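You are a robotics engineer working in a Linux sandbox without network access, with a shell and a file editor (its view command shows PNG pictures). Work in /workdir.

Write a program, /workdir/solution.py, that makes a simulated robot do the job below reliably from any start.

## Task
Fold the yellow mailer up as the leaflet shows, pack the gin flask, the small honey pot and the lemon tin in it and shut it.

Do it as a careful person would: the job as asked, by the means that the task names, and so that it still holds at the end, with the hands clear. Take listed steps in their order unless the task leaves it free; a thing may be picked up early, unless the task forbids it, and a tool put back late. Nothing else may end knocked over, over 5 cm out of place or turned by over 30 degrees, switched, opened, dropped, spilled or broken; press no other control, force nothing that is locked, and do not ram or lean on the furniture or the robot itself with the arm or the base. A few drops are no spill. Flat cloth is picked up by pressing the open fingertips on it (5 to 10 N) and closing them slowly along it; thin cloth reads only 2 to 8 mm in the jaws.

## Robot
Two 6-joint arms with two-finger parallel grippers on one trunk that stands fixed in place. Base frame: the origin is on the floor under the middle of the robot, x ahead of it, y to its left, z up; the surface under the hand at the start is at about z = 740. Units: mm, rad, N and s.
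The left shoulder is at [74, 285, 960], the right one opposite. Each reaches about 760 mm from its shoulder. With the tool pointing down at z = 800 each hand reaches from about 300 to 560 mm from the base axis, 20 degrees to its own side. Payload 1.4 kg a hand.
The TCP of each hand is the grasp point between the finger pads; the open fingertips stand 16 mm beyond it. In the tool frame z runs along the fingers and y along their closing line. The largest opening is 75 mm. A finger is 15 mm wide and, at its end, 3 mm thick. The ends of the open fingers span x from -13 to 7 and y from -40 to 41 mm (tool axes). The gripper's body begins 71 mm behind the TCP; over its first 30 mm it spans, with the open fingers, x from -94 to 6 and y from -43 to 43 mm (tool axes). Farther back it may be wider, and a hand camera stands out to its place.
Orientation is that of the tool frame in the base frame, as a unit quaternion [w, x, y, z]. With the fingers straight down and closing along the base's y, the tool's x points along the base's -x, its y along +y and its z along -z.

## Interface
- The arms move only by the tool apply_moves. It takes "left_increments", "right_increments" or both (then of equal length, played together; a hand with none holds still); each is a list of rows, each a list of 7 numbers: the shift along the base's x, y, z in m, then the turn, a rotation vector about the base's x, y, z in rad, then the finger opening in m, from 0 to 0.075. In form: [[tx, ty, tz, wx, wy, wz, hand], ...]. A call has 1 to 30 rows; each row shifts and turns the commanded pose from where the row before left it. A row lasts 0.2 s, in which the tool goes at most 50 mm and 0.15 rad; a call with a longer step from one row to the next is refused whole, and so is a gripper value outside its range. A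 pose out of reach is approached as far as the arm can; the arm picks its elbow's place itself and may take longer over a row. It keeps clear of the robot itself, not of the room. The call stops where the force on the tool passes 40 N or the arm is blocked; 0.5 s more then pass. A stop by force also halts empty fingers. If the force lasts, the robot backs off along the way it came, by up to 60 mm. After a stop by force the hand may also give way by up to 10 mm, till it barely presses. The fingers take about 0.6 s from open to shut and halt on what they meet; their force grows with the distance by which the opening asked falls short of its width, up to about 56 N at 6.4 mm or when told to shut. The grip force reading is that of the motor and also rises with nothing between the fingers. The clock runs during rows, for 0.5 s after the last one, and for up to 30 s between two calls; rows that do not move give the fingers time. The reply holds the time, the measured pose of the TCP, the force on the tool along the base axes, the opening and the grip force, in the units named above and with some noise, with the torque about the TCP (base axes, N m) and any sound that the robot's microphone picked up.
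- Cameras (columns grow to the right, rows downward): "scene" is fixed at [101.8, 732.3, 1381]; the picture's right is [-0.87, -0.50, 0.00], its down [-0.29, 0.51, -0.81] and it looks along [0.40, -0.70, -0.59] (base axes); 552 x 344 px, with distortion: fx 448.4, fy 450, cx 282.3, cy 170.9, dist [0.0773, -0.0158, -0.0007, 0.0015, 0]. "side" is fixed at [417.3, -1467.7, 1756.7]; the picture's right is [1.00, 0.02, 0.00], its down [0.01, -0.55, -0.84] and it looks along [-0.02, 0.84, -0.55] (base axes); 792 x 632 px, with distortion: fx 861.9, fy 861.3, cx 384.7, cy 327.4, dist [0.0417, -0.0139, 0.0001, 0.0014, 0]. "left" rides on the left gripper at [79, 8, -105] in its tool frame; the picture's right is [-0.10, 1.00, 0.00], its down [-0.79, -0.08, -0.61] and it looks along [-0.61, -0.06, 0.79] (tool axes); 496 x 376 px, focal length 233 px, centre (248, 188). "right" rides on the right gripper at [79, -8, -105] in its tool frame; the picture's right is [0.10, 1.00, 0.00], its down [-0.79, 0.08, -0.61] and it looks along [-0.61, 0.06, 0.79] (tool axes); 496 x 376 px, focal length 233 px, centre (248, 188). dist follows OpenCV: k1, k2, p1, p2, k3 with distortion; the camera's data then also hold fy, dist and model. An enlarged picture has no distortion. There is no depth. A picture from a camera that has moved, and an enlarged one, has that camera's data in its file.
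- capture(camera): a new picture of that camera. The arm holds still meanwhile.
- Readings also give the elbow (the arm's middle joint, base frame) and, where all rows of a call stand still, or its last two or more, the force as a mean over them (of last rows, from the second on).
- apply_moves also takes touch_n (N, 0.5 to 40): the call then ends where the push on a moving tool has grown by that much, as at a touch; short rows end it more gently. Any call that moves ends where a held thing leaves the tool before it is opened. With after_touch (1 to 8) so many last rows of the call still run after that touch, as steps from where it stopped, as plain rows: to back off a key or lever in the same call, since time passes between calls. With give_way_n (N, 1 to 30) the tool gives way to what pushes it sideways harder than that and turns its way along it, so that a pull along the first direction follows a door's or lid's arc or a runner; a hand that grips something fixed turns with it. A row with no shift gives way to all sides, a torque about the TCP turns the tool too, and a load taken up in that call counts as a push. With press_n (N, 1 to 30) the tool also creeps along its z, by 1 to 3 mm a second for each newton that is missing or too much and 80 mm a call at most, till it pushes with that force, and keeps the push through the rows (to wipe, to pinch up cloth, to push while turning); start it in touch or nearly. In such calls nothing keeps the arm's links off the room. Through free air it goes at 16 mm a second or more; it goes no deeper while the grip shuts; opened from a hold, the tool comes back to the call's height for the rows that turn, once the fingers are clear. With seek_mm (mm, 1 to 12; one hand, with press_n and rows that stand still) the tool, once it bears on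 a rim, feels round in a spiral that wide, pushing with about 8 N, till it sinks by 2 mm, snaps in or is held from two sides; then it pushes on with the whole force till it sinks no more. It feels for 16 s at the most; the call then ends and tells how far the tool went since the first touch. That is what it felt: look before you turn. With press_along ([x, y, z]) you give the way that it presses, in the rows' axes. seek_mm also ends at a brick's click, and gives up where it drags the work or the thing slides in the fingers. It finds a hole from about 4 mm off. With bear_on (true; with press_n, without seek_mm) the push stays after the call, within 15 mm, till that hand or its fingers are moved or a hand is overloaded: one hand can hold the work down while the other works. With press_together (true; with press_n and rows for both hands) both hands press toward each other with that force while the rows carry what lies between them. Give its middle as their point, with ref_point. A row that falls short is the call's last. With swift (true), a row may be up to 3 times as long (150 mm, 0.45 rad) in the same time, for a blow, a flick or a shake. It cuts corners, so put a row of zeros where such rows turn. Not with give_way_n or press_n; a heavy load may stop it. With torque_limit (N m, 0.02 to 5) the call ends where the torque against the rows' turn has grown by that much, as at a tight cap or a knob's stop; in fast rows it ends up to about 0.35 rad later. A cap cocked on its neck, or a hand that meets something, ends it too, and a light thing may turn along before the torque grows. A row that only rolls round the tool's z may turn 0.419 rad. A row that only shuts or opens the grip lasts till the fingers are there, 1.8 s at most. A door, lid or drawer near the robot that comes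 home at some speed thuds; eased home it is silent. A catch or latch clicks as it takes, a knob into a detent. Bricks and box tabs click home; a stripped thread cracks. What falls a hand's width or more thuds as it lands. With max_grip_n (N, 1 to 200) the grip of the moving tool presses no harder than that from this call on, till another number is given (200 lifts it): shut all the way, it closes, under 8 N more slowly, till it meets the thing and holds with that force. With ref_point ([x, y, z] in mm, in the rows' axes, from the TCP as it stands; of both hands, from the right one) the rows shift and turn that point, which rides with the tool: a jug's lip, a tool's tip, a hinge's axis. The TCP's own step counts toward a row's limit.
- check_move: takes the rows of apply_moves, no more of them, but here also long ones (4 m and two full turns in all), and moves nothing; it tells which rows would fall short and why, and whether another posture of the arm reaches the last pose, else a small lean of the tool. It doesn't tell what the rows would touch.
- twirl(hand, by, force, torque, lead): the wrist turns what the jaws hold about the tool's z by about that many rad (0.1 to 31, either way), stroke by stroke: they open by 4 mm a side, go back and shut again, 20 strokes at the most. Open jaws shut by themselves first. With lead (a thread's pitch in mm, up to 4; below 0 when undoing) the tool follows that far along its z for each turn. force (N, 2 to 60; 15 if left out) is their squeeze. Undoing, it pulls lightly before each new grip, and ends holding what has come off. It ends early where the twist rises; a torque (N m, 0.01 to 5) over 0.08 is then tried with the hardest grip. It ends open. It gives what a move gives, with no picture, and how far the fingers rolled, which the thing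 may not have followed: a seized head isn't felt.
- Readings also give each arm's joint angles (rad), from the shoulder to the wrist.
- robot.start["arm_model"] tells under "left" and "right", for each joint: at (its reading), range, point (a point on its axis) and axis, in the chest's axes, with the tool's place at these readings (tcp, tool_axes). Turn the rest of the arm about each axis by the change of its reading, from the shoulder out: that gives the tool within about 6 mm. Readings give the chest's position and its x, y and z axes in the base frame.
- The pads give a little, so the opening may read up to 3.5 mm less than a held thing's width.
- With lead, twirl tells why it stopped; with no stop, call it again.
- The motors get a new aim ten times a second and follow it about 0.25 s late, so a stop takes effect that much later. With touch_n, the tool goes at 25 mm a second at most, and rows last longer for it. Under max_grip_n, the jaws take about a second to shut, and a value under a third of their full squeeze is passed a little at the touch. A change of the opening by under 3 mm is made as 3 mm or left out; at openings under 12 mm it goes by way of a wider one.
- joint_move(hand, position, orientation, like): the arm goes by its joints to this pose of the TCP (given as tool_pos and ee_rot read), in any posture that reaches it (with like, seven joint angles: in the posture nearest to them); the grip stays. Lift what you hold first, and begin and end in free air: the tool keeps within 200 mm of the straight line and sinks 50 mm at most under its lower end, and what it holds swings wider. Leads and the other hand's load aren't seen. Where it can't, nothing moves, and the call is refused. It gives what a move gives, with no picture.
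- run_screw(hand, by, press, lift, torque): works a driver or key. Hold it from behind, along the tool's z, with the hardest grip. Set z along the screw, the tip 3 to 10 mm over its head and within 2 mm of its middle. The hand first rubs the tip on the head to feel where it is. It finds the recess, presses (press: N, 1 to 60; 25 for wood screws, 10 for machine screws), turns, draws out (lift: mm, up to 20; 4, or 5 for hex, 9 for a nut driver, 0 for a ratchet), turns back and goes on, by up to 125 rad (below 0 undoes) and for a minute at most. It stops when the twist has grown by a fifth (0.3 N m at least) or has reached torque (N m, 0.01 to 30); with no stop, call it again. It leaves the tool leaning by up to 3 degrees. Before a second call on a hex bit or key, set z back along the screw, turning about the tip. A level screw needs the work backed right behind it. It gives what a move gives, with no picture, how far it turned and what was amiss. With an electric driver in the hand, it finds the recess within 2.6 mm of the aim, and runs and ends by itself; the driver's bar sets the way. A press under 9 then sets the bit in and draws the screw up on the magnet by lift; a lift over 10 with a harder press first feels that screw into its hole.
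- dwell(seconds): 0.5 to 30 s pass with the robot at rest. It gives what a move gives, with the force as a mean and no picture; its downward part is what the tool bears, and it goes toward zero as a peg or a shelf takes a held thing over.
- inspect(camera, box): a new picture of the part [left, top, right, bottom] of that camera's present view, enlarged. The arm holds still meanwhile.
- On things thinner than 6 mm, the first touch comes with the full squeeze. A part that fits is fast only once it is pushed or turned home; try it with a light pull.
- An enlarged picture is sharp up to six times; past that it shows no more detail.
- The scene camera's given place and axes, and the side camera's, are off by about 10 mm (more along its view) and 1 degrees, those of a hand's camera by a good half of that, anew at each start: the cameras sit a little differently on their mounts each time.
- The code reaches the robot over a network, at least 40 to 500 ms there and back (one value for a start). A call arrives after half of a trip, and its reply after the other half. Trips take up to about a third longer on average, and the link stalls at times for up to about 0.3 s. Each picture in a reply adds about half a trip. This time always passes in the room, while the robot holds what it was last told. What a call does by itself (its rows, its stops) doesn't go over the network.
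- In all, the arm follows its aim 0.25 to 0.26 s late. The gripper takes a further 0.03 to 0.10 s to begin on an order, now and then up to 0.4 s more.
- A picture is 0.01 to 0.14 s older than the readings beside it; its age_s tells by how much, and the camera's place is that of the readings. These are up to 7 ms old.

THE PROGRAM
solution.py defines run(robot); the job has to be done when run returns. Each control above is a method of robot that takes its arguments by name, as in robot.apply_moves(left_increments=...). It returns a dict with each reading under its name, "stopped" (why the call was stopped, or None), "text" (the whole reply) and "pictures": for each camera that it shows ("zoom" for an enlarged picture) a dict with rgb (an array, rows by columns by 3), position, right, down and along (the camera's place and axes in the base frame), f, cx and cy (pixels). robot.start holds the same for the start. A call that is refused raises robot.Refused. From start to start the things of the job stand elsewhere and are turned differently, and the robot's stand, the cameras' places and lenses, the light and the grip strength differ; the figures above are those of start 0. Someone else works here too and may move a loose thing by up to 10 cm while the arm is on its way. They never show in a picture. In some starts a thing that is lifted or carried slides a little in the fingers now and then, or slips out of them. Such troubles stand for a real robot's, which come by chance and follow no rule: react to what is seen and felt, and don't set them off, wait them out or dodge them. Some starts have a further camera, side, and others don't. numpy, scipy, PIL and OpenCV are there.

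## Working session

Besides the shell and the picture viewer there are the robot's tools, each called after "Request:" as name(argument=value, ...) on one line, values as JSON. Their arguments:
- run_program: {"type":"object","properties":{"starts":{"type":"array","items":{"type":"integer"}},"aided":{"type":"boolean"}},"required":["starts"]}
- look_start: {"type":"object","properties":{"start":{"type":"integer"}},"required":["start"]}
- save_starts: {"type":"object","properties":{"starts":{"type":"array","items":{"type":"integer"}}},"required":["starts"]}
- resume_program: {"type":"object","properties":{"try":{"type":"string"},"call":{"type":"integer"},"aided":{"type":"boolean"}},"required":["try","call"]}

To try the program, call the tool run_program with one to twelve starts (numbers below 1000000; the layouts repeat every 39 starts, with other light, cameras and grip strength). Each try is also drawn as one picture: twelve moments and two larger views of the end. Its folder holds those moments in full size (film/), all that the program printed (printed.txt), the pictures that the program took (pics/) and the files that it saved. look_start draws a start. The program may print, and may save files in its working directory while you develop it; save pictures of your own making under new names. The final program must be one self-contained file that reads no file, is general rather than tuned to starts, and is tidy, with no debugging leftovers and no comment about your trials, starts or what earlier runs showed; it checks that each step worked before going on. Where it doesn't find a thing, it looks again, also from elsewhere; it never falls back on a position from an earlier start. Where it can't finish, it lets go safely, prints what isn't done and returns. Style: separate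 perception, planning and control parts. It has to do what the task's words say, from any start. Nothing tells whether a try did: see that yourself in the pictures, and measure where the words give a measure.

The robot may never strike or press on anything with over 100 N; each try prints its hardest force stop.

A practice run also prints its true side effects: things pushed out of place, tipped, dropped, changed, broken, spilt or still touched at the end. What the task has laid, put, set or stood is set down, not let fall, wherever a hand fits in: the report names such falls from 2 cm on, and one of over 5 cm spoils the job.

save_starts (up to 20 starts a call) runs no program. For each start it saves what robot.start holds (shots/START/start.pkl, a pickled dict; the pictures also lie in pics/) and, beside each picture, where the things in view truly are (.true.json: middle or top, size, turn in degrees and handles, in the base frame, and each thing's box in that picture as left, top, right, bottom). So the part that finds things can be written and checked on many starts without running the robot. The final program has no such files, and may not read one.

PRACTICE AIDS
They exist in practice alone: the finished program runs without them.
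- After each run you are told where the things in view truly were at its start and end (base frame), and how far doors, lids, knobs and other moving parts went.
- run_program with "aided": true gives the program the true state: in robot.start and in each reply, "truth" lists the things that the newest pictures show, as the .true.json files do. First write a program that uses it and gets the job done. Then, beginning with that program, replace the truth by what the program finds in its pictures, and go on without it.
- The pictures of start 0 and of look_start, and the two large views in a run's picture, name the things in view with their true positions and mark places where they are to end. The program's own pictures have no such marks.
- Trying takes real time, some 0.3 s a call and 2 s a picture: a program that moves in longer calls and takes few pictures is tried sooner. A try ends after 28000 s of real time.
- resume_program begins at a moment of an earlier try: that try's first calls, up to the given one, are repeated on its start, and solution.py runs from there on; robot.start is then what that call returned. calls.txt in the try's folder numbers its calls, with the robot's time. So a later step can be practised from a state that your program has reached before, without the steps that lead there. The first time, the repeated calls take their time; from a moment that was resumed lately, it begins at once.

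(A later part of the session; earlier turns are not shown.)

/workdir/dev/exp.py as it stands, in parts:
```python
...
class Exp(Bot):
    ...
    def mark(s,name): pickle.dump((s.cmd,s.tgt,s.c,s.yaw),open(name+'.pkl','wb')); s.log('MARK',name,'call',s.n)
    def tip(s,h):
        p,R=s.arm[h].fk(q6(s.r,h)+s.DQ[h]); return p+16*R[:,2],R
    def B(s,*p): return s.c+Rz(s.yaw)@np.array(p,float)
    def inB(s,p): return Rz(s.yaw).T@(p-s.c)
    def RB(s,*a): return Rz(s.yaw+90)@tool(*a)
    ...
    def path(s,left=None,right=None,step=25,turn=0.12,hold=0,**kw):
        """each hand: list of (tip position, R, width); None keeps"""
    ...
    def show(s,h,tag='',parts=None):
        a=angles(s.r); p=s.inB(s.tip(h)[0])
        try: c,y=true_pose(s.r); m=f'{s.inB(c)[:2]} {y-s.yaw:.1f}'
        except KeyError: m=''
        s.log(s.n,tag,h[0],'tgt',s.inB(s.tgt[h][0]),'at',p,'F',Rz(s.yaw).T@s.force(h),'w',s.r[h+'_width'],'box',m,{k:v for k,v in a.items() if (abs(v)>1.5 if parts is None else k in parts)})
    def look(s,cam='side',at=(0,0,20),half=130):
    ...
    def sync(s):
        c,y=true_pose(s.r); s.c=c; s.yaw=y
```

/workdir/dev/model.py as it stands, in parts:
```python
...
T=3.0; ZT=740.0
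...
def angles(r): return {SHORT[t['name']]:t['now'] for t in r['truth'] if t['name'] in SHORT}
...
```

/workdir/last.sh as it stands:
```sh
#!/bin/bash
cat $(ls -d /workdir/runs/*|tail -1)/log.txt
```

```bash
cd /workdir; cat dev/model.py; cat dev/exp.py; cat solution.py
```

```text
from base import *
T=3.0; ZT=740.0
def mir(p): return [(-x,y) for x,y in p]
def sym(p): return p+mir(p)[::-1]
def flipy(p): return [(x,-y) for x,y in p]
EAR=[(90,57.4),(136,57.4),(139,60.8),(139,93),(114.5,108),(90,109.3)]
WING=[(82,114),(92,117),(102.5,125.3),(116,139.5),(129.6,158.3),(129.6,192.7),(82,209.6)]
# name: parent, hinge point, hinge axis, outline
PANELS={'base':(None,None,None,[(93.3,-54),(93.3,54),(-93.3,54),(-93.3,-54)]),
 'front':('base',(0,-54),(-1,0),sym([(90,-54),(90,-111.2),(10.5,-111.2),(7.4,-103.8),(0.1,-100.7)])),
 'back':('base',(0,54),(1,0),sym([(90,54),(90,112)])),
 'lid':('back',(0,112),(1,0),sym([(82,112),(82,216.7)])),
 'tuck':('lid',(0,216.7),(1,0),sym([(76.6,216.7),(76.6,249),(75,256.5),(70.7,263),(64.2,267.3),(56.6,268.8)]))}
for s,k in((1,'R'),(-1,'L')):
    m=(lambda p:p) if s>0 else mir
    PANELS['fe'+k]=('front',(90*s,0),(0,-s),m(flipy(EAR)))
    PANELS['be'+k]=('back',(90*s,0),(0,-s),m(EAR))
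    PANELS['out'+k]=('base',(93.3*s,0),(0,-s),m([(93.3,-55.2),(151.3,-55.2),(151.3,55.2),(93.3,55.2)]))
    PANELS['top'+k]=('out'+k,(151.3*s,0),(0,-s),m([(151.3,-51.2),(158.2,-51),(158.2,51),(151.3,51.2)]))
    PANELS['in'+k]=('top'+k,(158.2*s,0),(0,-s),m([(158.2,-51),(213,-48.3),(213,48.3),(158.2,51)]))
    PANELS['wing'+k]=('lid',(82*s,0),(0,-s),m(WING))
LONG={'front':'front wall','back':'back wall','lid':'lid','tuck':'tuck flap'}
for k,n in(('R','right'),('L','left')):
    LONG.update({'fe'+k:n+' front ear','be'+k:n+' back ear','out'+k:n+' outer wall','top'+k:n+' wall top','in'+k:n+' inner wall','wing'+k:n+' lid wing'})
SHORT={'yellow mailer '+v:k for k,v in LONG.items()}
def angles(r): return {SHORT[t['name']]:t['now'] for t in r['truth'] if t['name'] in SHORT}
def true_pose(r):
    th={t['name']:t for t in r['truth']}; m=th['yellow mailer']; c=np.array(m['centre'],float); c[2]=741.5
    num=0j
    for n,t in th.items():
        if n in SHORT and PANELS[SHORT[n]][0]=='base':
            a=complex(*PANELS[SHORT[n]][1]); b=complex(*(np.array(t['pivot'])-c)[:2]); num+=b*a.conjugate()
    y=m['yaw']
    if abs(num)>0: y=y+0.5*((np.degrees(np.angle(num))-y+180)%360-180)
    return c,y
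def panel_frames(ang):
    F={'base':(np.eye(3),np.zeros(3))}
    for n,(par,p,a,_) in PANELS.items():
        if par:
            R,t=F[par]; r=rv(np.radians(ang.get(n,0))*np.array([*a,0.])); p=np.array([*p,0.])
            F[n]=(R@r,t+R@(p-r@p))
    return F
def flat_edges(step=4):
    """outline samples of the flat blank: points, outward normals"""
    polys=[np.array(v[3],'f4') for v in PANELS.values()]; P=[];N=[]
    for po in polys:
        sg=np.sign(cv2.contourArea(po,True))
        for a,b in zip(po,np.roll(po,-1,0)):
            L=np.linalg.norm(b-a)
            if L<6: continue
            d=(b-a)/L; n=sg*np.array([d[1],-d[0]])
            for t in np.linspace(2.5,L-2.5,max(1,int(L/step))):
                p=a+d*t
                if all(cv2.pointPolygonTest(q,tuple(map(float,p+n*k)),False)<0 for q in polys for k in(2,6)): P.append([*p,1.5]);N.append([*n,0])
    return np.array(P),np.array(N)
FP,FN=flat_edges()
def yellow(rgb):
    f=rgb.astype('f4'); return np.minimum(f[...,0],f[...,1]*1.15)-f[...,2]
def samp(im,uv): return cv2.remap(im,uv[...,0].astype('f4'),uv[...,1].astype('f4'),cv2.INTER_LINEAR,borderValue=float('nan'))
def moved(p,x):
    R=rv(x[3:]); q=dict(p); q['position']=p['position']+x[:3]
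    for k in('right','down','along'): q[k]=R@p[k]
    return q
def fit_cam(p,c,yaw,x0=None,radii=(40,30,20,12,8,5,3,3),dark=None):
    """camera pose correction from the flat blank at a known place"""
    Y=cv2.GaussianBlur(yellow(p['rgb']),(0,0),0.7); G=p['rgb'].astype('f4').mean(2)
    lev=np.percentile(Y[Y>30],60); Y=np.clip(Y/lev,-0.1,1.1)
    R=Rz(yaw); P=FP@R.T+c; N=FN@R.T; x=np.zeros(6) if x0 is None else x0.copy()
    white=np.percentile(G,80)
    for rad in radii:
        q=moved(p,x); uv=proj(q,P-0.5); uv=proj(q,P)-0.5
        t=proj(q,P+np.cross([0,0,1],N))-0.5-uv; n=np.stack([t[:,1],-t[:,0]],1); n/=np.linalg.norm(n,axis=1)[:,None]
        n*=np.sign(((proj(q,P+N)-0.5-uv)*n).sum(1))[:,None]
        s=np.arange(-rad-4,rad+4.1,0.5); S=uv[:,None]+s[None,:,None]*n[:,None]
        y=samp(Y,S); g=samp(G,S)
        d=(y[:,6:-10]-y[:,10:-6]); ok=(g[:,16:]>0.45*white)&(y[:,16:]<0.4)
        d=np.nan_to_num(d*ok); ss=s[8:-8]
        j=np.argmax(d*np.exp(-0.3*(ss/rad)**2),1); i=np.arange(len(j)); good=(d[i,j]>0.3)&(j>0)&(j<len(ss)-1)&((P-q['position'])@q['along']>20)
        j=np.clip(j,1,len(ss)-2); a,b,cc=d[i,j-1],d[i,j],d[i,j+1]
        off=ss[j]+0.5*np.clip(0.5*(a-cc)/(a-2*b+cc-1e-9),-1,1)
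        tgt=uv+off[:,None]*n
        f=lambda x:((proj(moved(p,x),P[good])-0.5-tgt[good])*n[good]).sum(1)
        for it in range(4):
            r=f(x); J=np.stack([(f(x+e)-r)/e.sum() for e in np.diag([.1,.1,.1,1e-3,1e-3,1e-3])],1)
            w=1/(1+(r/(0.2*rad))**2); pr=np.diag([1/15**2]*3+[1/0.08**2]*3)*(0.3*rad)**2*3
            x=x-np.linalg.solve(J.T@(J*w[:,None])+pr,J.T@(w*r)+pr@x)
    r=f(x); return x,np.sum(np.abs(r)<1),np.median(np.abs(r)),(np.flatnonzero(good),r)
def draw(p,c,yaw,ang={},k=2,col=(0,0,255)):
    im=cv2.resize(p['rgb'][:,:,::-1].copy(),None,fx=k,fy=k,interpolation=cv2.INTER_CUBIC); R=Rz(yaw)
    for n,(r,t) in panel_frames(ang).items():
        P=np.array([[x,y,1.5] for x,y in PANELS[n][3]]); P=(P@r.T+t)@R.T+c
        if ((P-p['position'])@p['along']).min()>5: cv2.polylines(im,[((proj(p,P)*k-0.5)*16).astype('i4')],True,col,1,cv2.LINE_AA,4)
    return im
from model import *
STD=('clock','left_','right_','chest','left joints','right joints')
class Exp(Bot):
    DQ={'right':np.radians([-1.3,-0.8,1.5,-1,-2.8,0.4]),'left':np.radians([-0.1,-1,2.1,-3,-1.3,-0.1])}
    def __init__(s,robot,state=None):
        s.robot=robot; s.r=robot.start; s.f=open('log.txt','w'); s.n=0; s.hist=[]
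        s.st=pickle.load(open('/workdir/shots/0/start.pkl','rb'))
        s.arm={h:Arm(s.st['arm_model'][h]) for h in('left','right')}
        s.cmd={h:[s.pos(h),s.rot(h),s.r[h+'_width']] for h in s.arm}
        s.tgt={h:[*s.tip(h),s.r[h+'_width']] for h in s.arm}
        s.c=np.array([398.3,-62.6,741.5]); s.yaw=-98.3; s.pics=[]
        if state:
            s.cmd,s.tgt,s.c,s.yaw=pickle.load(open(state,'rb'))
    def mark(s,name): pickle.dump((s.cmd,s.tgt,s.c,s.yaw),open(name+'.pkl','wb')); s.log('MARK',name,'call',s.n)
    def tip(s,h):
        p,R=s.arm[h].fk(q6(s.r,h)+s.DQ[h]); return p+16*R[:,2],R
    def B(s,*p): return s.c+Rz(s.yaw)@np.array(p,float)
    def inB(s,p): return Rz(s.yaw).T@(p-s.c)
    def RB(s,*a): return Rz(s.yaw+90)@tool(*a)
    def read_pose(s,h,p,R,q0):
        q,e=s.arm[h].ik(p-16*R[:,2],R,q0)
        if e>2e-3: s.log('UNREACH',h,p,e,q); raise RuntimeError('unreachable')
        return (*s.arm[h].fk(q-s.DQ[h]),q)
    def path(s,left=None,right=None,step=25,turn=0.12,hold=0,**kw):
        """each hand: list of (tip position, R, width); None keeps"""
        W={h:(w if isinstance(w,list) else [w]) for h,w in(('left',left),('right',right)) if w is not None}
        K=max(len(w) for w in W.values()); seq={h:[] for h in W}; qs={h:[] for h in W}; q={h:q6(s.r,h)+s.DQ[h] for h in W}
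        for k in range(K):
            N=1; seg={}
            for h,w in W.items():
                c=s.tgt[h]; t=w[min(k,len(w)-1)]; t=[c[i] if i>=len(t) or t[i] is None else t[i] for i in range(3)]
                a=Rot.from_matrix(t[1]@c[1].T).as_rotvec(); seg[h]=(c,t,a); s.tgt[h]=t
                N=max(N,int(np.ceil(np.linalg.norm(t[0]-c[0])/step)),int(np.ceil(np.linalg.norm(a)/turn)))
            for h,(c,t,a) in seg.items():
                for f in np.arange(1,N+1)/N:
                    p,R,q[h]=s.read_pose(h,c[0]+f*(t[0]-c[0]),rv(a*f)@c[1],q[h]); seq[h].append((p,R,t[2])); qs[h].append((q[h],t[2]))
        rows={h:[] for h in W}; mg=1e9
        for k in range(len(qs[h])):
            S=[spheres(s.arm[a],a,*(qs[a][k] if a in W else (q6(s.r,a)+s.DQ[a],s.tgt[a][2]))) for a in('left','right')]; mg=min(mg,gap(*S))
        if mg<8: s.log('GAP',round(mg))
        if mg<-3: raise RuntimeError('arms too close')
        for h in W:
            for p,R,g in seq[h]+[seq[h][-1]]*hold:
                c=s.cmd[h]; rows[h].append([*((p-c[0])/1000),*Rot.from_matrix(R@c[1].T).as_rotvec(),g/1000]); s.cmd[h]=[p,R,g]
        for k in range(0,len(rows[h]),30):
            s.r=s.robot.apply_moves(**{h+'_increments':[list(map(float,x)) for x in v[k:k+30]] for h,v in rows.items()},**kw); s.n+=1
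            ex=[l for l in s.r['text'].split('\n') if not l.startswith(STD)]
            if ex: s.log('TEXT',ex)
            if s.r['stopped'] or any('short by' in l for l in ex):
                s.look('scene'); raise RuntimeError('stopped')
    def show(s,h,tag='',parts=None):
        a=angles(s.r); p=s.inB(s.tip(h)[0])
        try: c,y=true_pose(s.r); m=f'{s.inB(c)[:2]} {y-s.yaw:.1f}'
        except KeyError: m=''
        s.log(s.n,tag,h[0],'tgt',s.inB(s.tgt[h][0]),'at',p,'F',Rz(s.yaw).T@s.force(h),'w',s.r[h+'_width'],'box',m,{k:v for k,v in a.items() if (abs(v)>1.5 if parts is None else k in parts)})
    def look(s,cam='side',at=(0,0,20),half=130):
        if cam in('left','right'): p=s.cap(cam)
        else:
            p0=s.st['pictures'][cam]; P=s.B(*at); c=proj(p0,P); h=half*p0['f']/((P-p0['position'])@p0['along']); a=p0['rgb'].shape[1]/p0['rgb'].shape[0]
            s.r={**s.r,**s.robot.inspect(camera=cam,box=[float(x) for x in(c[0]-h*a,c[1]-h,c[0]+h*a,c[1]+h)])}; s.n+=1; p=s.r['pictures']['zoom']
        im=cv2.resize((255*(p['rgb'][:,:,::-1]/255.)**0.8).astype('u1'),(480,360),interpolation=cv2.INTER_AREA); cv2.putText(im,str(s.n),(5,20),0,0.7,(0,0,255),2)
        s.pics.append(im); L=s.pics+[0*im]*(-len(s.pics)%3)
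        cv2.imwrite('/workdir/v/a.png',np.vstack([np.hstack(L[i:i+3]) for i in range(0,len(L),3)]))
        return p
    def sync(s):
        c,y=true_pose(s.r); s.c=c; s.yaw=y
import sys; sys.path.insert(0,'/workdir/dev')
from exp import *
def run(robot):
    e=Exp(robot); B=e.B
    e.path(left=(B(-300,-50,200),DOWN,0),right=(B(40,-79,100),e.RB(90,0,0),75))
    e.path(right=(B(40,-79,20),e.RB(90,0,2),75),hold=2); e.show('right')
    e.path(right=(B(40,-79,-20),),step=8); e.show('right'); e.look('right')
    e.path(right=(None,None,0),hold=6,max_grip_n=8); e.show('right'); e.log(e.r['right_gripper_force']); e.look('right')
    e.mark('held')
    w=e.r['right_width']; A=e.inB(e.tip('right')[0])[1]+w/2
    for t in (3,6,10,15,20,25,30,35):
        R=e.RB(90,0,t); w=e.r['right_width']; y=R[:,1]*np.sign(R[2,1])
        e.path(right=(B(40,A,-20)+y*w/2,R,0),turn=0.04); e.show('right',t); e.log('   ',e.r['right_gripper_force'],e.r['right_wrist_torque'],np.degrees(e.tip('right')[1][2,1]))
        if t in(15,35): e.look('right')
    e.look('side',(40,-80,20),80)
    e.path(right=(None,None,75),hold=4); e.show('right','open')
    e.path(right=(),hold=10); e.show('right','wait')
    e.mark('end')
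```

View /workdir/start0/pics/000_scene.png

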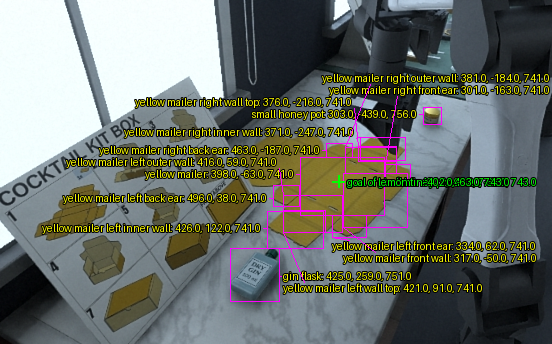

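View /workdir/start0/pics/000_side.png

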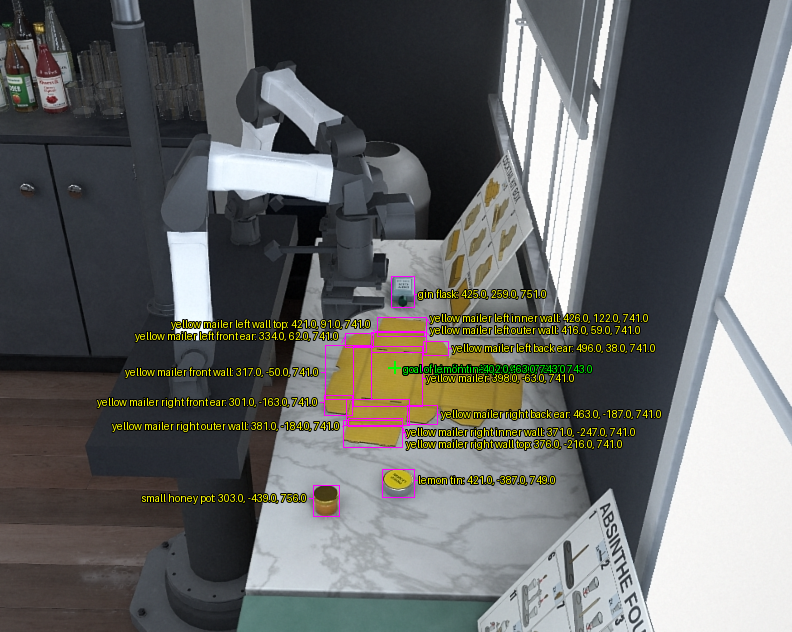

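View /workdir/start0/pics/000_left.png

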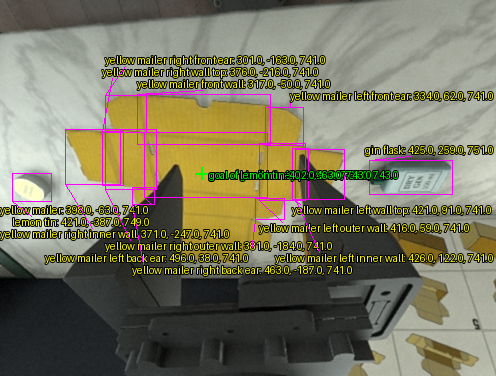

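```bash
cd /workdir; cat runs/013_start0/log.txt; cat runs/012_start0/log.txt; cat runs/011_start0/log.txt; python3 -c "
import json
d=json.load(open('shots/0/pics/000_scene.true.json'))
for t in (d if isinstance(d,list) else d.get('things',d)): print(t)
" | cut -c1-420
```

```text
2  r tgt [ 40. -79.  20.] at [ 37.5 -78.   23.9] F [-0.   0.8  1.8] w 75.0 box [ 0.4 -0.2] 0.2 {}
3  r tgt [ 40. -79. -20.] at [ 36.8 -77.9   1.7] F [ 2.1 -3.9 13.1] w 74.8 box [ 0.4 -0.2] 0.2 {}
5  r tgt [ 40. -79. -20.] at [ 33.  -72.7   1.4] F [ 0.3 -0.5 12.2] w 0.0 box [-0.7  0.6] 0.1 {}
13.6
MARK held call 6
7 3 r tgt [ 40.  -72.7 -20. ] at [ 33.2 -72.    1.3] F [ 2.  -5.3 13.4] w 0.0 box [-0.7  0.6] 0.1 {}
    13.3 [0.0, -0.01, -0.05] 1.9286234815785819
8 6 r tgt [ 40.  -72.7 -20. ] at [ 33.3 -72.2   1.2] F [ 1.4 -3.3 12.2] w 0.0 box [-0.7  0.6] 0.1 {}
    13.0 [-0.01, 0.04, -0.02] 5.457120800331057
9 10 r tgt [ 40.  -72.7 -20. ] at [ 33.3 -72.3   1.6] F [ 3.7 -4.2 11.9] w 0.0 box [-0.7  0.6] 0.1 {}
    13.8 [0.08, 0.0, -0.08] 9.335936980652665
10 15 r tgt [ 40.  -72.7 -20. ] at [ 33.5 -72.8   1.3] F [ 2.4 -4.6 10.9] w 0.0 box [-0.7  0.6] 0.1 {}
    13.2 [0.0, 0.0, -0.04] 14.487745855736295
12 20 r tgt [ 40.  -72.7 -20. ] at [ 33.8 -73.    1.6] F [ 2.4 -4.3 10.2] w 0.0 box [-0.7  0.6] 0.1 {}
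    12.9 [0.02, -0.02, 0.0] 19.394426731650697
13 25 r tgt [ 40.  -72.7 -20. ] at [ 33.5 -73.    2.3] F [-0.6 -1.8  9.2] w 0.0 box [-0.7  0.6] 0.1 {}
    13.5 [0.05, -0.04, -0.04] 24.063160951354703
14 30 r tgt [ 40.  -72.7 -20. ] at [ 33.8 -73.    3. ] F [ 2.2 -5.  10.5] w 0.0 box [-0.7  0.6] 0.1 {}
    13.9 [-0.03, -0.02, -0.02] 28.953577724004955
15 35 r tgt [ 40.  -72.7 -20. ] at [ 33.7 -73.1   3.8] F [ 1.9 -5.1  9.4] w 0.0 box [-0.7  0.6] 0.1 {}
    13.3 [0.01, -0.03, -0.06] 33.16378629334906
18 open r tgt [ 40.  -72.7 -20. ] at [ 31.2 -98.6  27.7] F [-4.1  0.8 13.6] w 74.1 box [-0.7  0.6] 0.1 {}
19 wait r tgt [ 40.  -72.7 -20. ] at [ 31.2 -98.6  27.7] F [-4.4  0.8 13.2] w 74.1 box [-0.7  0.6] 0.1 {}
MARK end call 19
GAP 5
3  l tgt [-45.   5. -35.] at [-43.3   8.5   0.7] F [-5.9 -5.1 15.5] w 75.0 box [ 0.4 -0.2] 0.2 {}
MARK held call 3
tilt 30 30 [ 0.  14.3  8.2]
5  r tgt [  40.  -104.7    5.2] at [  37.4 -104.6    9.3] F [ 0.  -0.3  4.2] w 29.9 box [0.3 0.8] 0.2 {}
6  r tgt [ 40.  -95.7   6.2] at [ 38.9 -98.7   9.3] F [ 4.1 -4.   4.3] w 29.9 box [0.3 0.8] 0.2 {}
7  r tgt [ 40.  -80.7   6.2] at [ 40.6 -88.8   8.7] F [ 3.5 -6.   3.7] w 30.1 box [1.6 6. ] 2.2 {}
8 3 r tgt [ 40.  -80.7  11.2] at [ 41.6 -88.    9.2] F [ 0.2 -4.7  1. ] w 30.1 box [1.6 6. ] 2.3 {'front': 0.1}
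9 7 r tgt [ 40.  -80.7  15.2] at [ 44.4 -87.8   9. ] F [-0.7 -2.9 -2.3] w 30.1 box [1.4 7. ] 2.3 {'front': 0.0}
10 11 r tgt [ 40.  -80.7  19.2] at [ 44.6 -87.6  10.3] F [ 0.8 -2.  -4.6] w 30.1 box [1.4 7. ] 2.3 {'front': 0.2}
11 15 r tgt [ 40.  -80.7  23.2] at [ 41.7 -85.3  16. ] F [ 1.   0.  -1.9] w 29.9 box [1.4 7. ] 2.3 {'front': 0.2}
12 20 r tgt [ 40.  -80.7  28.2] at [ 41.8 -84.9  21.2] F [ 1.1 -0.8 -2.3] w 29.9 box [1.4 7. ] 2.3 {'front': 0.2}
14 back r tgt [  40.  -110.7   33.2] at [  38.5 -109.6   29.8] F [-3.1  1.8 -2.2] w 29.9 box [1.4 7. ] 2.3 {'front': 0.2}
tilt 15 30 [-0.  15.9  4.3]
16  r tgt [  40.  -103.1    1.3] at [  37.8 -102.2    5.9] F [ 0.3 -0.4  1.3] w 29.9 box [0. 0.] 0.0 {}
17  r tgt [ 40.  -94.1   2.3] at [ 40.6 -98.4   4. ] F [ 4.  -3.7 -0.2] w 29.9 box [0. 0.] 0.0 {}
18  r tgt [ 40.  -79.1   2.3] at [ 41.4 -95.    3.6] F [ 2.2 -5.5  4.9] w 30.4 box [0. 0.] 0.1 {}
19 3 r tgt [ 40.  -79.1   7.3] at [ 41.2 -95.    3.6] F [ 2.5 -5.2  1.2] w 30.1 box [0. 0.] 0.1 {'front': 0.1}
20 7 r tgt [ 40.  -79.1  11.3] at [ 42.4 -93.8   3.9] F [ 0.7 -4.7 -0.5] w 30.1 box [0. 0.] 0.1 {'front': 0.2}
21 11 r tgt [ 40.  -79.1  15.3] at [ 42.7 -94.    4.7] F [-1.1 -3.4 -3.2] w 30.1 box [1.  0.1] 0.1 {'front': 1.0}
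22 15 r tgt [ 40.  -79.1  19.3] at [ 43.3 -85.7  12.9] F [-0.8 -0.5 -2.4] w 29.9 box [1.  0.1] 0.1 {'front': 1.0}
23 20 r tgt [ 40.  -79.1  24.3] at [ 41.6 -83.8  18.3] F [-0.4 -0.1 -2.2] w 29.9 box [1.  0.1] 0.1 {'front': 1.0}
25 back r tgt [  40.  -109.1   29.3] at [  38.9 -108.3   26.6] F [-3.4  3.1 -2.2] w 29.9 box [0.9 1.1] 0.1 {'front': 1.0}
tilt 0 0 [0. 0. 0.]
27  r tgt [  40. -119.   -3.] at [  38.2 -116.4    0.8] F [-1.2 -0.6  1.9] w 0.0 box [0. 0.] 0.0 {}
TEXT ['right hand out of reach, approached as far as the arm can: row 2 (row 2: the arm would meet the other arm; short by 3.0 mm and 0.0 rad)']
2  l tgt [-45.   5.  40.] at [-47.5   1.7  42.4] F [-3.  -5.1  1.3] w 75.0 box [ 0.4 -0.2] 0.2 {}
2  r tgt [  40. -117.   40.] at [  42.8 -117.8   40.1] F [ 4.4 -1.3  1.6] w 0.0 box [ 0.4 -0.2] 0.2 {}
3  l tgt [-45.   5.  10.] at [-42.8   8.4  18.1] F [-0.7  0.9  2.2] w 75.0 box [ 0.4 -0.2] 0.2 {}
3  r tgt [  40. -117.   10.] at [  37.1 -115.6   12.8] F [-0.9  0.5  2.9] w 0.0 box [ 0.4 -0.2] 0.2 {}
4  l tgt [-45.   5.   0.] at [-42.4   9.2   8.5] F [-0.   0.2  2.1] w 75.0 box [ 0.4 -0.2] 0.2 {}
4  r tgt [  40. -117.    0.] at [  36.  -115.4    3. ] F [0.7 0.  2.3] w 0.0 box [ 0.4 -0.2] 0.2 {}
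5  l tgt [-45.   5. -25.] at [-42.6   8.3   1.6] F [-3.4 -2.  11.2] w 75.0 box [ 0.4 -0.2] 0.2 {}
5  r tgt [  40. -117.   -3.] at [  37.  -116.     0.4] F [0.1 0.3 3.5] w 0.0 box [ 0.4 -0.2] 0.2 {}
MARK held call 6
7  r tgt [  40. -112.   -1.] at [  38.3 -114.1    0.4] F [ 1.7 -1.7  0.5] w 0.0 box [ 0.4 -0.2] 0.2 {}
8  r tgt [  40. -107.   -1.] at [  38.4 -111.3   -0.1] F [ 2.7 -3.4  1.4] w 0.0 box [ 0.4 -0.2] 0.2 {}
9  r tgt [  40. -102.   -1.] at [  38.6 -110.8    0.2] F [ 2.6 -5.8  3.7] w 0.0 box [0.3 0.8] 0.2 {}
11 4 r tgt [  40.  -101.9    3.3] at [  40.  -110.6    0.4] F [ 1.6 -3.5  0.5] w 0.0 box [0.3 0.8] 0.2 {}
12 8 r tgt [  40.  -101.5    6.7] at [  42.2 -110.3    0.9] F [ 0.  -2.1 -1.1] w 0.0 box [0.3 0.8] 0.3 {}
13 12 r tgt [  40. -101.   10.] at [  44.5 -108.8    3.2] F [ 0.1 -1.5 -2.4] w 0.0 box [0.3 0.8] 0.3 {}
14 16 r tgt [  40.  -100.1   13.2] at [  41.6 -104.7    7.7] F [ 0.9 -1.5 -3.7] w 0.0 box [0.3 0.8] 0.3 {}
16 20 r tgt [ 40.  -99.1  16.4] at [  42.2 -104.2   10.5] F [-1.1 -0.4 -2. ] w 0.0 box [0.3 0.8] 0.3 {}
17 30 r tgt [ 40.  -95.6  24. ] at [  42.  -101.7   16.8] F [ 0.2 -0.9 -2.4] w 0.0 box [0.3 0.8] 0.3 {}
18 40 r tgt [ 40.  -90.8  30.9] at [ 42.  -96.6  24. ] F [ 0.7 -0.4 -1.8] w 0.0 box [0.3 0.8] 0.2 {}
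20 50 r tgt [ 40.  -84.9  36.8] at [ 41.4 -89.1  30.5] F [ 1.  -1.5 -1.6] w 0.0 box [0.3 0.8] 0.2 {}
GAP 3
21 60 r tgt [ 40.  -78.   41.6] at [ 42.9 -85.1  32.7] F [-0.8 -1.2 -2.4] w 0.0 box [0.3 0.8] 0.2 {}
MARK end call 23
{'name': 'yellow mailer', 'centre': [398.0, -63.0, 741.0], 'size': [186.0, 108.0, 3.0], 'yaw': -98.0, 'tilt': 0, 'foot_top_z': [740.0, 743.0], 'box': [300, 157, 384, 215]}
{'name': 'gin flask', 'centre': [425.0, 259.0, 751.0], 'size': [54.0, 108.0, 23.0], 'yaw': 180.0, 'tilt': 0, 'foot_top_z': [740.0, 763.0], 'box': [230, 248, 279, 301]}
{'name': 'yellow mailer inside', 'top': [402.0, -63.0, 743.0], 'size': [142.0, 81.0], 'yaw': -98.0}
{'name': 'small honey pot', 'centre': [303.0, -439.0, 756.0], 'size': [41.0, 41.0, 33.0], 'yaw': 156.0, 'tilt': 0, 'foot_top_z': [740.0, 773.0], 'box': [423, 107, 441, 124]}
{'name': 'lemon tin', 'centre': [421.0, -387.0, 749.0], 'size': [52.0, 52.0, 19.0], 'yaw': 136.0, 'tilt': 0, 'foot_top_z': [740.0, 759.0]}
{'name': 'yellow mailer left front ear', 'centre': [334.0, 62.0, 741.0], 'handles': [[341.0, 79.0, 741.0]], 'moves': 'turns', 'axis': [0.99, -0.15, 0.0], 'pivot': [329.0, 39.0, 741.0], 'now': -0.0, 'shut_open': [90.0, 0.0], 'box': [332, 215, 366, 237]}
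{'name': 'yellow mailer front wall', 'centre': [317.0, -50.0, 741.0], 'moves': 'turns', 'axis': [0.15, 0.99, 0.0], 'pivot': [345.0, -55.0, 741.0], 'now': 0.0, 'shut_open': [90.0, 0.0], 'box': [343, 173, 407, 227]}
{'name': 'yellow mailer left outer wall', 'centre': [416.0, 59.0, 741.0], 'moves': 'turns', 'axis': [0.99, -0.15, 0.0], 'pivot': [412.0, 30.0, 741.0], 'now': -0.0, 'shut_open': [90.0, 0.0], 'box': [283, 195, 342, 232]}
{'name': 'yellow mailer left wall top', 'centre': [421.0, 91.0, 741.0], 'moves': 'turns', 'axis': [0.99, -0.15, 0.0], 'pivot': [420.0, 87.0, 741.0], 'now': 0.0, 'shut_open': [90.0, 0.0], 'box': [283, 210, 325, 232]}
{'name': 'yellow mailer right inner wall', 'centre': [371.0, -247.0, 741.0], 'handles': [[368.0, -268.0, 741.0]], 'moves': 'turns', 'axis': [-0.99, 0.15, 0.0], 'pivot': [376.0, -219.0, 741.0], 'now': 0.0, 'shut_open': [90.0, 0.0], 'box': [360, 137, 405, 160]}
{'name': 'yellow mailer right wall top', 'centre': [376.0, -216.0, 741.0], 'moves': 'turns', 'axis': [-0.99, 0.15, 0.0], 'pivot': [376.0, -212.0, 741.0], 'now': 0.0, 'shut_open': [90.0, 0.0], 'box': [358, 146, 396, 161]}
{'name': 'yellow mailer right front ear', 'centre': [301.0, -163.0, 741.0], 'handles': [[302.0, -182.0, 741.0]], 'moves': 'turns', 'axis': [-0.99, 0.15, 0.0], 'pivot': [303.0, -139.0, 741.0], 'now': -0.0, 'shut_open': [90.0, 0.0], 'box': [385, 164, 410, 182]}
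{'name': 'yellow mailer right outer wall', 'centre': [381.0, -184.0, 741.0], 'moves': 'turns', 'axis': [-0.99, 0.15, 0.0], 'pivot': [385.0, -155.0, 741.0], 'now': -0.0, 'shut_open': [90.0, 0.0], 'box': [345, 147, 396, 173]}
{'name': 'yellow mailer left inner wall', 'centre': [426.0, 122.0, 741.0], 'handles': [[429.0, 143.0, 741.0]], 'moves': 'turns', 'axis': [0.99, -0.15, 0.0], 'pivot': [421.0, 94.0, 741.0], 'now': 0.0, 'shut_open': [90.0, 0.0], 'box': [267, 211, 323, 248]}
{'name': 'yellow mailer left back ear', 'centre': [496.0, 38.0, 741.0], 'handles': [[495.0, 57.0, 741.0]], 'moves': 'turns', 'axis': [0.99, -0.15, 0.0], 'pivot': [494.0, 14.0, 741.0], 'now': 0.0, 'shut_open': [90.0, 0.0], 'box': [273, 185, 299, 206]}
{'name': 'yellow mailer right back ear', 'centre': [463.0, -187.0, 741.0], 'handles': [[456.0, -204.0, 741.0]], 'moves': 'turns', 'axis': [-0.99, 0.15, 0.0], 'pivot': [468.0, -164.0, 741.0], 'now': 0.0, 'shut_open': [90.0, 0.0], 'box': [326, 143, 352, 157]}
```

```bash
cd /workdir; cat > solution.py <<'E'
import sys; sys.path.insert(0,'/workdir/dev')
from exp import *
def run(robot):
    e=Exp(robot); B=e.B
    e.path(left=(B(-150,40,150),e.RB(-90,20,0),75),right=(B(60,-140,120),e.RB(90,0,0),30))
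    e.path(left=(B(0,50,60),e.RB(-90,25,0),75))
    e.path(left=(B(0,50,-40),),step=12); e.show('left'); e.mark('held')
    for tilt,over in((15,35),(25,35),(5,35)):
        R=e.RB(90,0,-tilt); w=30; y=R[:,1]*np.sign(R[2,1]); o=y*w/2
        e.path(right=[(B(25,-124,40)+o,R,w),(B(25,-122,-6)+o,)],step=12); e.show('right',f't{tilt}')
        e.path(right=(B(25,-111+over,-4)+o,),step=8); e.show('right')
        for z in(2,6,10,14,20):
            e.path(right=(B(25,-111+over,z)+o,),step=3); e.show('right',z,['front'])
        e.look('right')
        e.path(right=(B(25,-135,25)+o,)); e.show('right','back',['front'])
        if angles(e.r)['front']>10: break
    e.look('side',(0,-80,20),100)
    e.mark('end')
E
```

```text
(no output)
```

Request:
run_program(starts=[0], aided=true)

```text
start 0: the program crashed; ended at 8 s after 4 calls; force stops 0; side effects: kit box is still touched; picture: runs/014_start0/film.png
truly, at the start (base frame, mm): yellow mailer middle [398.0, -63.0, 741.0], turned -98.0 degrees; gin flask middle [425.0, 259.0, 751.0], turned 180.0 degrees; yellow mailer inside top [402.0, -63.0, 743.0], turned -98.0 degrees; small honey pot middle [303.0, -439.0, 756.0], turned 156.0 degrees; lemon tin middle [421.0, -387.0, 749.0], turned 136.0 degrees; yellow mailer left front ear middle [334.0, 62.0, 741.0], turned to -0.0 degrees (shut 90.0, open 0.0); yellow mailer front wall middle [317.0, -50.0, 741.0], turned to 0.0 degrees (shut 90.0, open 0.0); yellow mailer left outer wall middle [416.0, 59.0, 741.0], turned to -0.0 degrees (shut 90.0, open 0.0); yellow mailer left wall top middle [421.0, 91.0, 741.0], turned to 0.0 degrees (shut 90.0, open 0.0); yellow mailer right inner wall middle [371.0, -247.0, 741.0], turned to 0.0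 degrees (shut 90.0, open 0.0); yellow mailer right wall top middle [376.0, -216.0, 741.0], turned to 0.0 degrees (shut 90.0, open 0.0); yellow mailer right front ear middle [301.0, -163.0, 741.0], turned to -0.0 degrees (shut 90.0, open 0.0); yellow mailer right outer wall middle [381.0, -184.0, 741.0], turned to -0.0 degrees (shut 90.0, open 0.0); yellow mailer left inner wall middle [426.0, 122.0, 741.0], turned to 0.0 degrees (shut 90.0, open 0.0); yellow mailer left back ear middle [496.0, 38.0, 741.0], turned to 0.0 degrees (shut 90.0, open 0.0); yellow mailer right back ear middle [463.0, -187.0, 741.0], turned to 0.0 degrees (shut 90.0, open 0.0)
truly, at the end (base frame, mm): yellow mailer middle [398.0, -63.0, 741.0], turned -98.0 degrees; gin flask middle [425.0, 259.0, 751.0], turned 180.0 degrees; yellow mailer inside top [402.0, -63.0, 743.0], turned -98.0 degrees; small honey pot middle [303.0, -439.0, 756.0], turned 156.0 degrees; lemon tin middle [421.0, -387.0, 749.0], turned 136.0 degrees; yellow mailer back wall middle [481.0, -75.0, 741.0], turned to 0.0 degrees (shut 90.0, open 0.0); yellow mailer left back ear middle [496.0, 38.0, 741.0], turned to 0.0 degrees (shut 90.0, open 0.0); yellow mailer lid middle [561.0, -86.0, 742.0], turned to -0.0 degrees (shut 90.0, open 0.0); yellow mailer left outer wall middle [416.0, 59.0, 741.0], turned to 0.0 degrees (shut 90.0, open 0.0); yellow mailer right back ear middle [463.0, -187.0, 741.0], turned to 0.0 degrees (shut 90.0, open 0.0); yellow mailer front wall middle [317.0, -50.0, 742.0], turned to 0.0 degrees (shut 90.0, open 0.0); yellow mailer right outer wall middle [381.0, -184.0, 741.0], turned to 0.0 degrees (shut 90.0, open 0.0); yellow mailer left lid wing middle [577.0, 16.0, 742.0], turned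 to -0.0 degrees (shut 90.0, open 0.0); yellow mailer left wall top middle [421.0, 91.0, 742.0], turned to -0.0 degrees (shut 90.0, open 0.0); yellow mailer right lid wing middle [547.0, -189.0, 742.0], turned to -0.0 degrees (shut 90.0, open 0.0); yellow mailer right front ear middle [301.0, -163.0, 742.0], turned to 0.0 degrees (shut 90.0, open 0.0)
truly, parts that move: yellow mailer left front ear turns from 90 (shut) to 0 (open) degrees: -0 at the start, -0 to -0 on the way, -0 at the end; yellow mailer front wall turns from 90 (shut) to 0 (open) degrees: 0 at the start, 0 to 0 on the way, 0 at the end; yellow mailer left outer wall turns from 90 (shut) to 0 (open) degrees: -0 at the start, -0 to -0 on the way, 0 at the end; yellow mailer left wall top turns from 90 (shut) to 0 (open) degrees: 0 at the start, 0 to 0 on the way, -0 at the end; yellow mailer right inner wall turns from 90 (shut) to 0 (open) degrees: 0 at the start, 0 to 0 on the way, 0 at the end; yellow mailer right wall top turns from 90 (shut) to 0 (open) degrees: 0 at the start, 0 to 0 on the way, 0 at the end; yellow mailer right front ear turns from 90 (shut) to 0 (open) degrees: -0 at the start, -0 to -0 on the way, 0 at the end; yellow mailer right outer wall turns from 90 (shut) to 0 (open) degrees: -0 at the start, -0 to -0 on the way, 0 at the end
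Traceback (most recent call last):
  File "solution.py", line 7, in run
    e.path(left=(B(0,50,-40),),step=12); e.show('left'); e.mark('held')
    ~~~~~~^^^^^^^^^^^^^^^^^^^^^^^^^^^^^
  File "/workdir/dev/exp.py", line 50, in path
    s.look('scene'); raise RuntimeError('stopped')
                     ^^^^^^^^^^^^^^^^^^^^^^^^^^^^^
RuntimeError: stopped
```

```bash
cd /workdir; ./last.sh
```

```text
GAP 3
TEXT ['left hand out of reach, approached as far as the arm can: row 7 (row 7: the arm would meet the other arm; short by 11.0 mm and 0.0 rad)']
```

```bash
cd /workdir; cat > solution.py <<'E'
import sys; sys.path.insert(0,'/workdir/dev')
from exp import *
def run(robot):
    try: go(robot)
    except RuntimeError: pass
def go(robot):
    e=Exp(robot); B=e.B
    e.path(left=(B(-300,-50,200),DOWN,0),right=(B(40,-83,100),e.RB(90,0,0),75))
    for tilt,pitch in((-4,0),(4,0),(7,0)):
        e.path(right=(B(40,-83,20),e.RB(90,pitch,tilt),75),hold=2); R=e.tip('right')[1]; e.log('tilt',tilt,'y axis',Rz(e.yaw).T@R[:,1]*75)
        e.path(right=(B(40,-83,-25),),step=8); e.show('right');  R=e.tip('right')[1]; e.log(Rz(e.yaw).T@R[:,1]*75)
        for w in(66,60,54,48):
            e.path(right=(None,None,w),hold=2); e.show('right',w); e.log('    grip',e.r['right_gripper_force'])
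            if w in(60,): e.look('right'); e.look('side',(40,-100,10),40)
        e.path(right=(B(40,-83,25),)); e.sync()
E
```

```text
(no output)
```

Request:
run_program(starts=[0], aided=true)

```text
start 0: the program ran to its end; ended at 34 s after 28 calls; force stops 0; side effects: none; picture: runs/015_start0/film.png
truly, at the start (base frame, mm): yellow mailer middle [398.0, -63.0, 741.0], turned -98.0 degrees; gin flask middle [425.0, 259.0, 751.0], turned 180.0 degrees; yellow mailer inside top [402.0, -63.0, 743.0], turned -98.0 degrees; small honey pot middle [303.0, -439.0, 756.0], turned 156.0 degrees; lemon tin middle [421.0, -387.0, 749.0], turned 136.0 degrees; yellow mailer left front ear middle [334.0, 62.0, 741.0], turned to -0.0 degrees (shut 90.0, open 0.0); yellow mailer front wall middle [317.0, -50.0, 741.0], turned to 0.0 degrees (shut 90.0, open 0.0); yellow mailer left outer wall middle [416.0, 59.0, 741.0], turned to -0.0 degrees (shut 90.0, open 0.0); yellow mailer left wall top middle [421.0, 91.0, 741.0], turned to 0.0 degrees (shut 90.0, open 0.0); yellow mailer right inner wall middle [371.0, -247.0, 741.0], turned to 0.0 degrees (shut 90.0, open 0.0); yellow mailer right wall top middle [376.0, -216.0, 741.0], turned to 0.0 degrees (shut 90.0, open 0.0); yellow mailer right front ear middle [301.0, -163.0, 741.0], turned to -0.0 degrees (shut 90.0, open 0.0); yellow mailer right outer wall middle [381.0, -184.0, 741.0], turned to -0.0 degrees (shut 90.0, open 0.0); yellow mailer left inner wall middle [426.0, 122.0, 741.0], turned to 0.0 degrees (shut 90.0, open 0.0); yellow mailer left back ear middle [496.0, 38.0, 741.0], turned to 0.0 degrees (shut 90.0, open 0.0); yellow mailer right back ear middle [463.0,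 -187.0, 741.0], turned to 0.0 degrees (shut 90.0, open 0.0)
truly, at the end (base frame, mm): yellow mailer middle [392.0, -61.0, 742.0], turned -99.0 degrees; gin flask middle [425.0, 259.0, 751.0], turned 180.0 degrees; yellow mailer inside top [396.0, -62.0, 743.0], turned -99.0 degrees; small honey pot middle [303.0, -439.0, 756.0], turned 156.0 degrees; lemon tin middle [421.0, -387.0, 749.0], turned 136.0 degrees; yellow mailer front wall middle [310.0, -49.0, 742.0], turned to 0.1 degrees (shut 90.0, open 0.0); yellow mailer right front ear middle [294.0, -161.0, 742.0], turned to 0.2 degrees (shut 90.0, open 0.0); yellow mailer right outer wall middle [374.0, -182.0, 742.0], turned to 0.1 degrees (shut 90.0, open 0.0); yellow mailer right wall top middle [369.0, -214.0, 742.0], turned to -0.0 degrees (shut 90.0, open 0.0); yellow mailer left front ear middle [328.0, 63.0, 742.0], turned to 0.1 degrees (shut 90.0, open 0.0); yellow mailer right inner wall middle [364.0, -246.0, 742.0], turned to -0.0 degrees (shut 90.0, open 0.0); yellow mailer back wall middle [474.0, -74.0, 742.0], turned to -0.0 degrees (shut 90.0, open 0.0); yellow mailer right back ear middle [456.0, -186.0, 742.0], turned to 0.0 degrees (shut 90.0, open 0.0); yellow mailer left outer wall middle [410.0, 60.0, 742.0], turned to 0.1 degrees (shut 90.0, open 0.0); yellow mailer left wall top middle [415.0, 92.0, 742.0], turned to -0.0 degrees (shut 90.0, open 0.0); yellow mailer left back ear middle [490.0, 39.0, 742.0], turned to 0.1 degrees (shut 90.0, open 0.0)
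truly, parts that move: yellow mailer left front ear turns from 90 (shut) to 0 (open) degrees: -0 at the start, -0 to 0.1 on the way, 0.1 at the end; yellow mailer front wall turns from 90 (shut) to 0 (open) degrees: 0 at the start, 0 to 0.4 on the way, 0.1 at the end; yellow mailer left outer wall turns from 90 (shut) to 0 (open) degrees: -0 at the start, -0 to 0.1 on the way, 0.1 at the end; yellow mailer left wall top turns from 90 (shut) to 0 (open) degrees: 0 at the start, 0 to 0 on the way, -0 at the end; yellow mailer right inner wall turns from 90 (shut) to 0 (open) degrees: 0 at the start, 0 to 0 on the way, -0 at the end; yellow mailer right wall top turns from 90 (shut) to 0 (open) degrees: 0 at the start, 0 to 0 on the way, -0 at the end; yellow mailer right front ear turns from 90 (shut) to 0 (open) degrees: -0 at the start, -0 to 0.2 on the way, 0.2 at the end; yellow mailer right outer wall turns from 90 (shut) to 0 (open) degrees: -0 at the start, -0 to 0.1 on the way, 0.1 at the end
```

```bash
cd /workdir; ./last.sh
```

```text
tilt -4 y axis [ -0.4 -74.8  -4.9]
3  r tgt [ 40. -83. -25.] at [ 37.9 -82.    1. ] F [ 4.1 -2.6 18. ] w 75.0 box [ 0.4 -0.2] 0.2 {}
[ -0.3 -74.8  -4.8]
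4 66 r tgt [ 40. -83. -25.] at [ 37.9 -85.5   0.6] F [ 2.3 -1.8 18. ] w 66.0 box [ 0.4 -0.2] 0.2 {}
    grip 0.1
5 60 r tgt [ 40. -83. -25.] at [ 38.  -87.7   0.2] F [ 2.8 -3.3 17. ] w 60.0 box [-0.6 -0.4] 0.1 {}
    grip 0.2
8 54 r tgt [ 40. -83. -25.] at [ 38.5 -88.1   0.1] F [ 3.1 -3.4 17.4] w 54.5 box [-0.3 -2.4] -0.0 {}
    grip 2.3
9 48 r tgt [ 40. -83. -25.] at [ 38.5 -89.4  -0.1] F [ 1.4 -5.2 17.1] w 49.7 box [-0.1 -3.4] -0.5 {}
    grip 11.3
tilt 4 y axis [ -0.2 -74.9   4.6]
12  r tgt [ 40. -83. -25.] at [ 37.2 -81.2   3.2] F [ 2.6 -5.5 16.4] w 74.1 box [0. 0.] 0.0 {}
[ -0.2 -74.9   4.1]
13 66 r tgt [ 40. -83. -25.] at [ 36.9 -77.6   2.2] F [ 2.4 -3.3 16.1] w 66.0 box [ 0.1 -1. ] 0.0 {}
    grip 0.1
14 60 r tgt [ 40. -83. -25.] at [ 36.9 -75.5   1.8] F [ 1.1 -3.1 15.4] w 59.6 box [ 0.1 -1. ] -0.1 {}
    grip 0.1
17 54 r tgt [ 40. -83. -25.] at [ 36.9 -73.2   1.3] F [-0.4 -1.3 15.6] w 53.6 box [ 0.1 -1. ] -0.0 {}
    grip 0.0
18 48 r tgt [ 40. -83. -25.] at [ 36.6 -70.7   1.3] F [ 2.4 -2.9 16.1] w 48.3 box [ 0.3 -2. ] -0.6 {}
    grip 0.1
tilt 7 y axis [  0.1 -74.6   8.1]
21  r tgt [ 40. -83. -25.] at [ 37.3 -80.8   5. ] F [ 4.1 -5.3 17.8] w 74.5 box [0. 0.] -0.1 {}
[ -0.1 -74.6   8.1]
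22 66 r tgt [ 40. -83. -25.] at [ 37.  -76.9   3.8] F [-0.4 -2.  15.4] w 65.3 box [ 0.2 -1. ] 0.0 {}
    grip 0.0
23 60 r tgt [ 40. -83. -25.] at [ 37.3 -74.5   3.7] F [ 0.6 -1.5 16.4] w 60.0 box [ 0.2 -1. ] -0.1 {}
    grip 0.1
26 54 r tgt [ 40. -83. -25.] at [ 37.3 -72.4   2.9] F [-0.1 -2.3 15. ] w 53.8 box [-0.8 -1.1] -0.1 {}
    grip 0.0
27 48 r tgt [ 40. -83. -25.] at [ 36.  -69.7   2.9] F [ 1.1 -1.8 14.7] w 47.6 box [-0.7 -2.1] -0.1 {}
    grip 0.1
```

View /workdir/v/a.png

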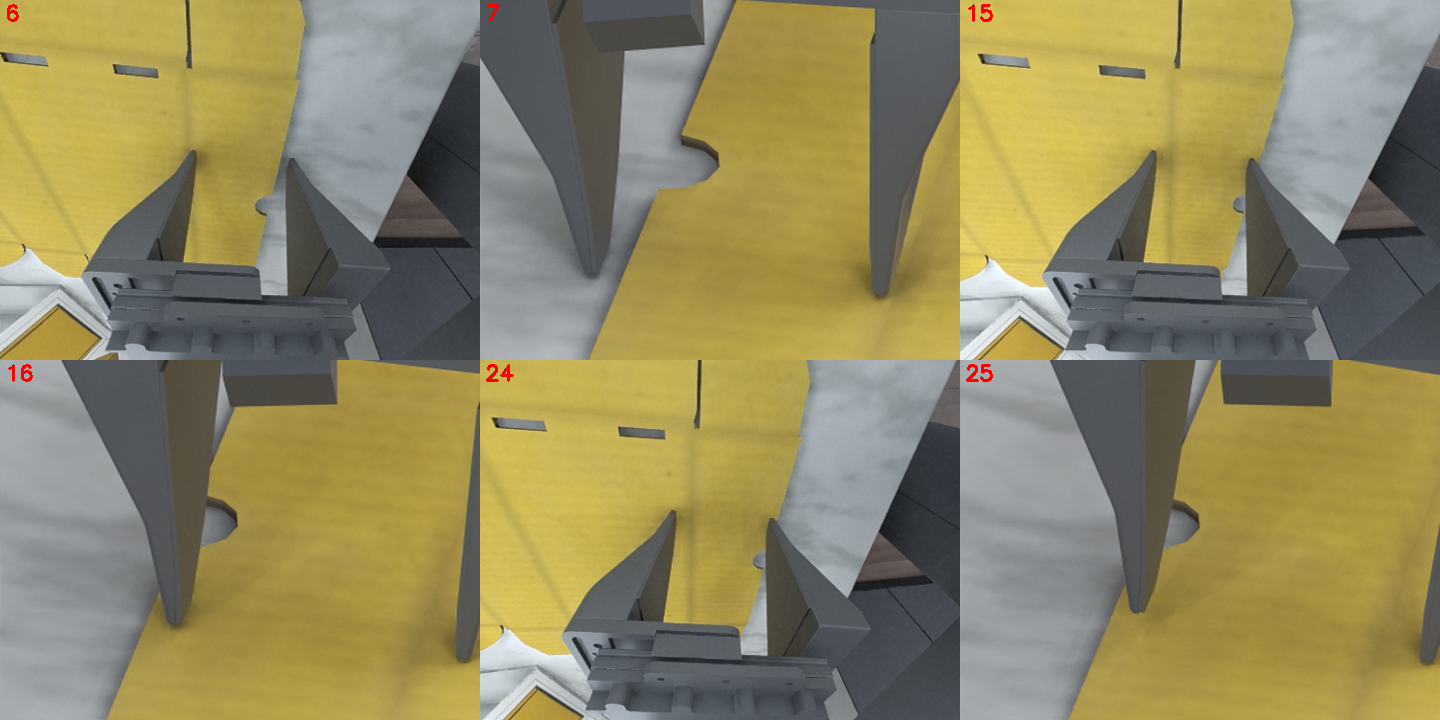

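```bash
cd /workdir
cat > solution.py <<'E'
import sys; sys.path.insert(0,'/workdir/dev')
from exp import *
def run(robot):
    try: go(robot)
    except RuntimeError: pass
def go(robot):
    e=Exp(robot); B=e.B
    e.path(left=(B(-300,-50,200),DOWN,0),right=(B(30,-79,100),e.RB(90,0,0),75))
    e.path(right=(B(30,-79,20),e.RB(90,0,-3),75),hold=2)
    e.path(right=(B(30,-79,-25),),step=8); e.show('right')
    for w in(68,62):
        e.path(right=(None,None,w),hold=2); e.show('right',w); e.log('    grip',e.r['right_gripper_force'])
    e.path(right=(None,None,0),hold=6,max_grip_n=7); e.show('right'); e.log('    grip',e.r['right_gripper_force'])
    e.mark('held')
    w=e.r['right_width']; A=e.inB(e.tip('right')[0])[1]+w/2; e.log('inner at',A)
    for t in (0,3,6,10,15,20,30,40):
        R=e.RB(90,0,t); w=e.r['right_width']; y=R[:,1]
        e.path(right=(B(30,A,-25)+y*w/2,R,0),turn=0.04); e.show('right',t); e.log('   ',e.r['right_gripper_force'],e.r['right_wrist_torque'],np.degrees(e.tip('right')[1][2,1]))
        if t in(15,40): e.look('right'); e.look('side',(30,-80,20),60)
    e.mark('up')
    e.path(right=(B(30,A,-25)+y*37.5,None,75),hold=4); e.show('right','open')
    e.path(right=(),hold=10); e.show('right','wait')
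    e.path(right=(),hold=25); e.show('right','wait')
    e.look('right'); e.look('side',(30,-80,20),60)
    e.mark('end')
E
```

```text
(no output)
```

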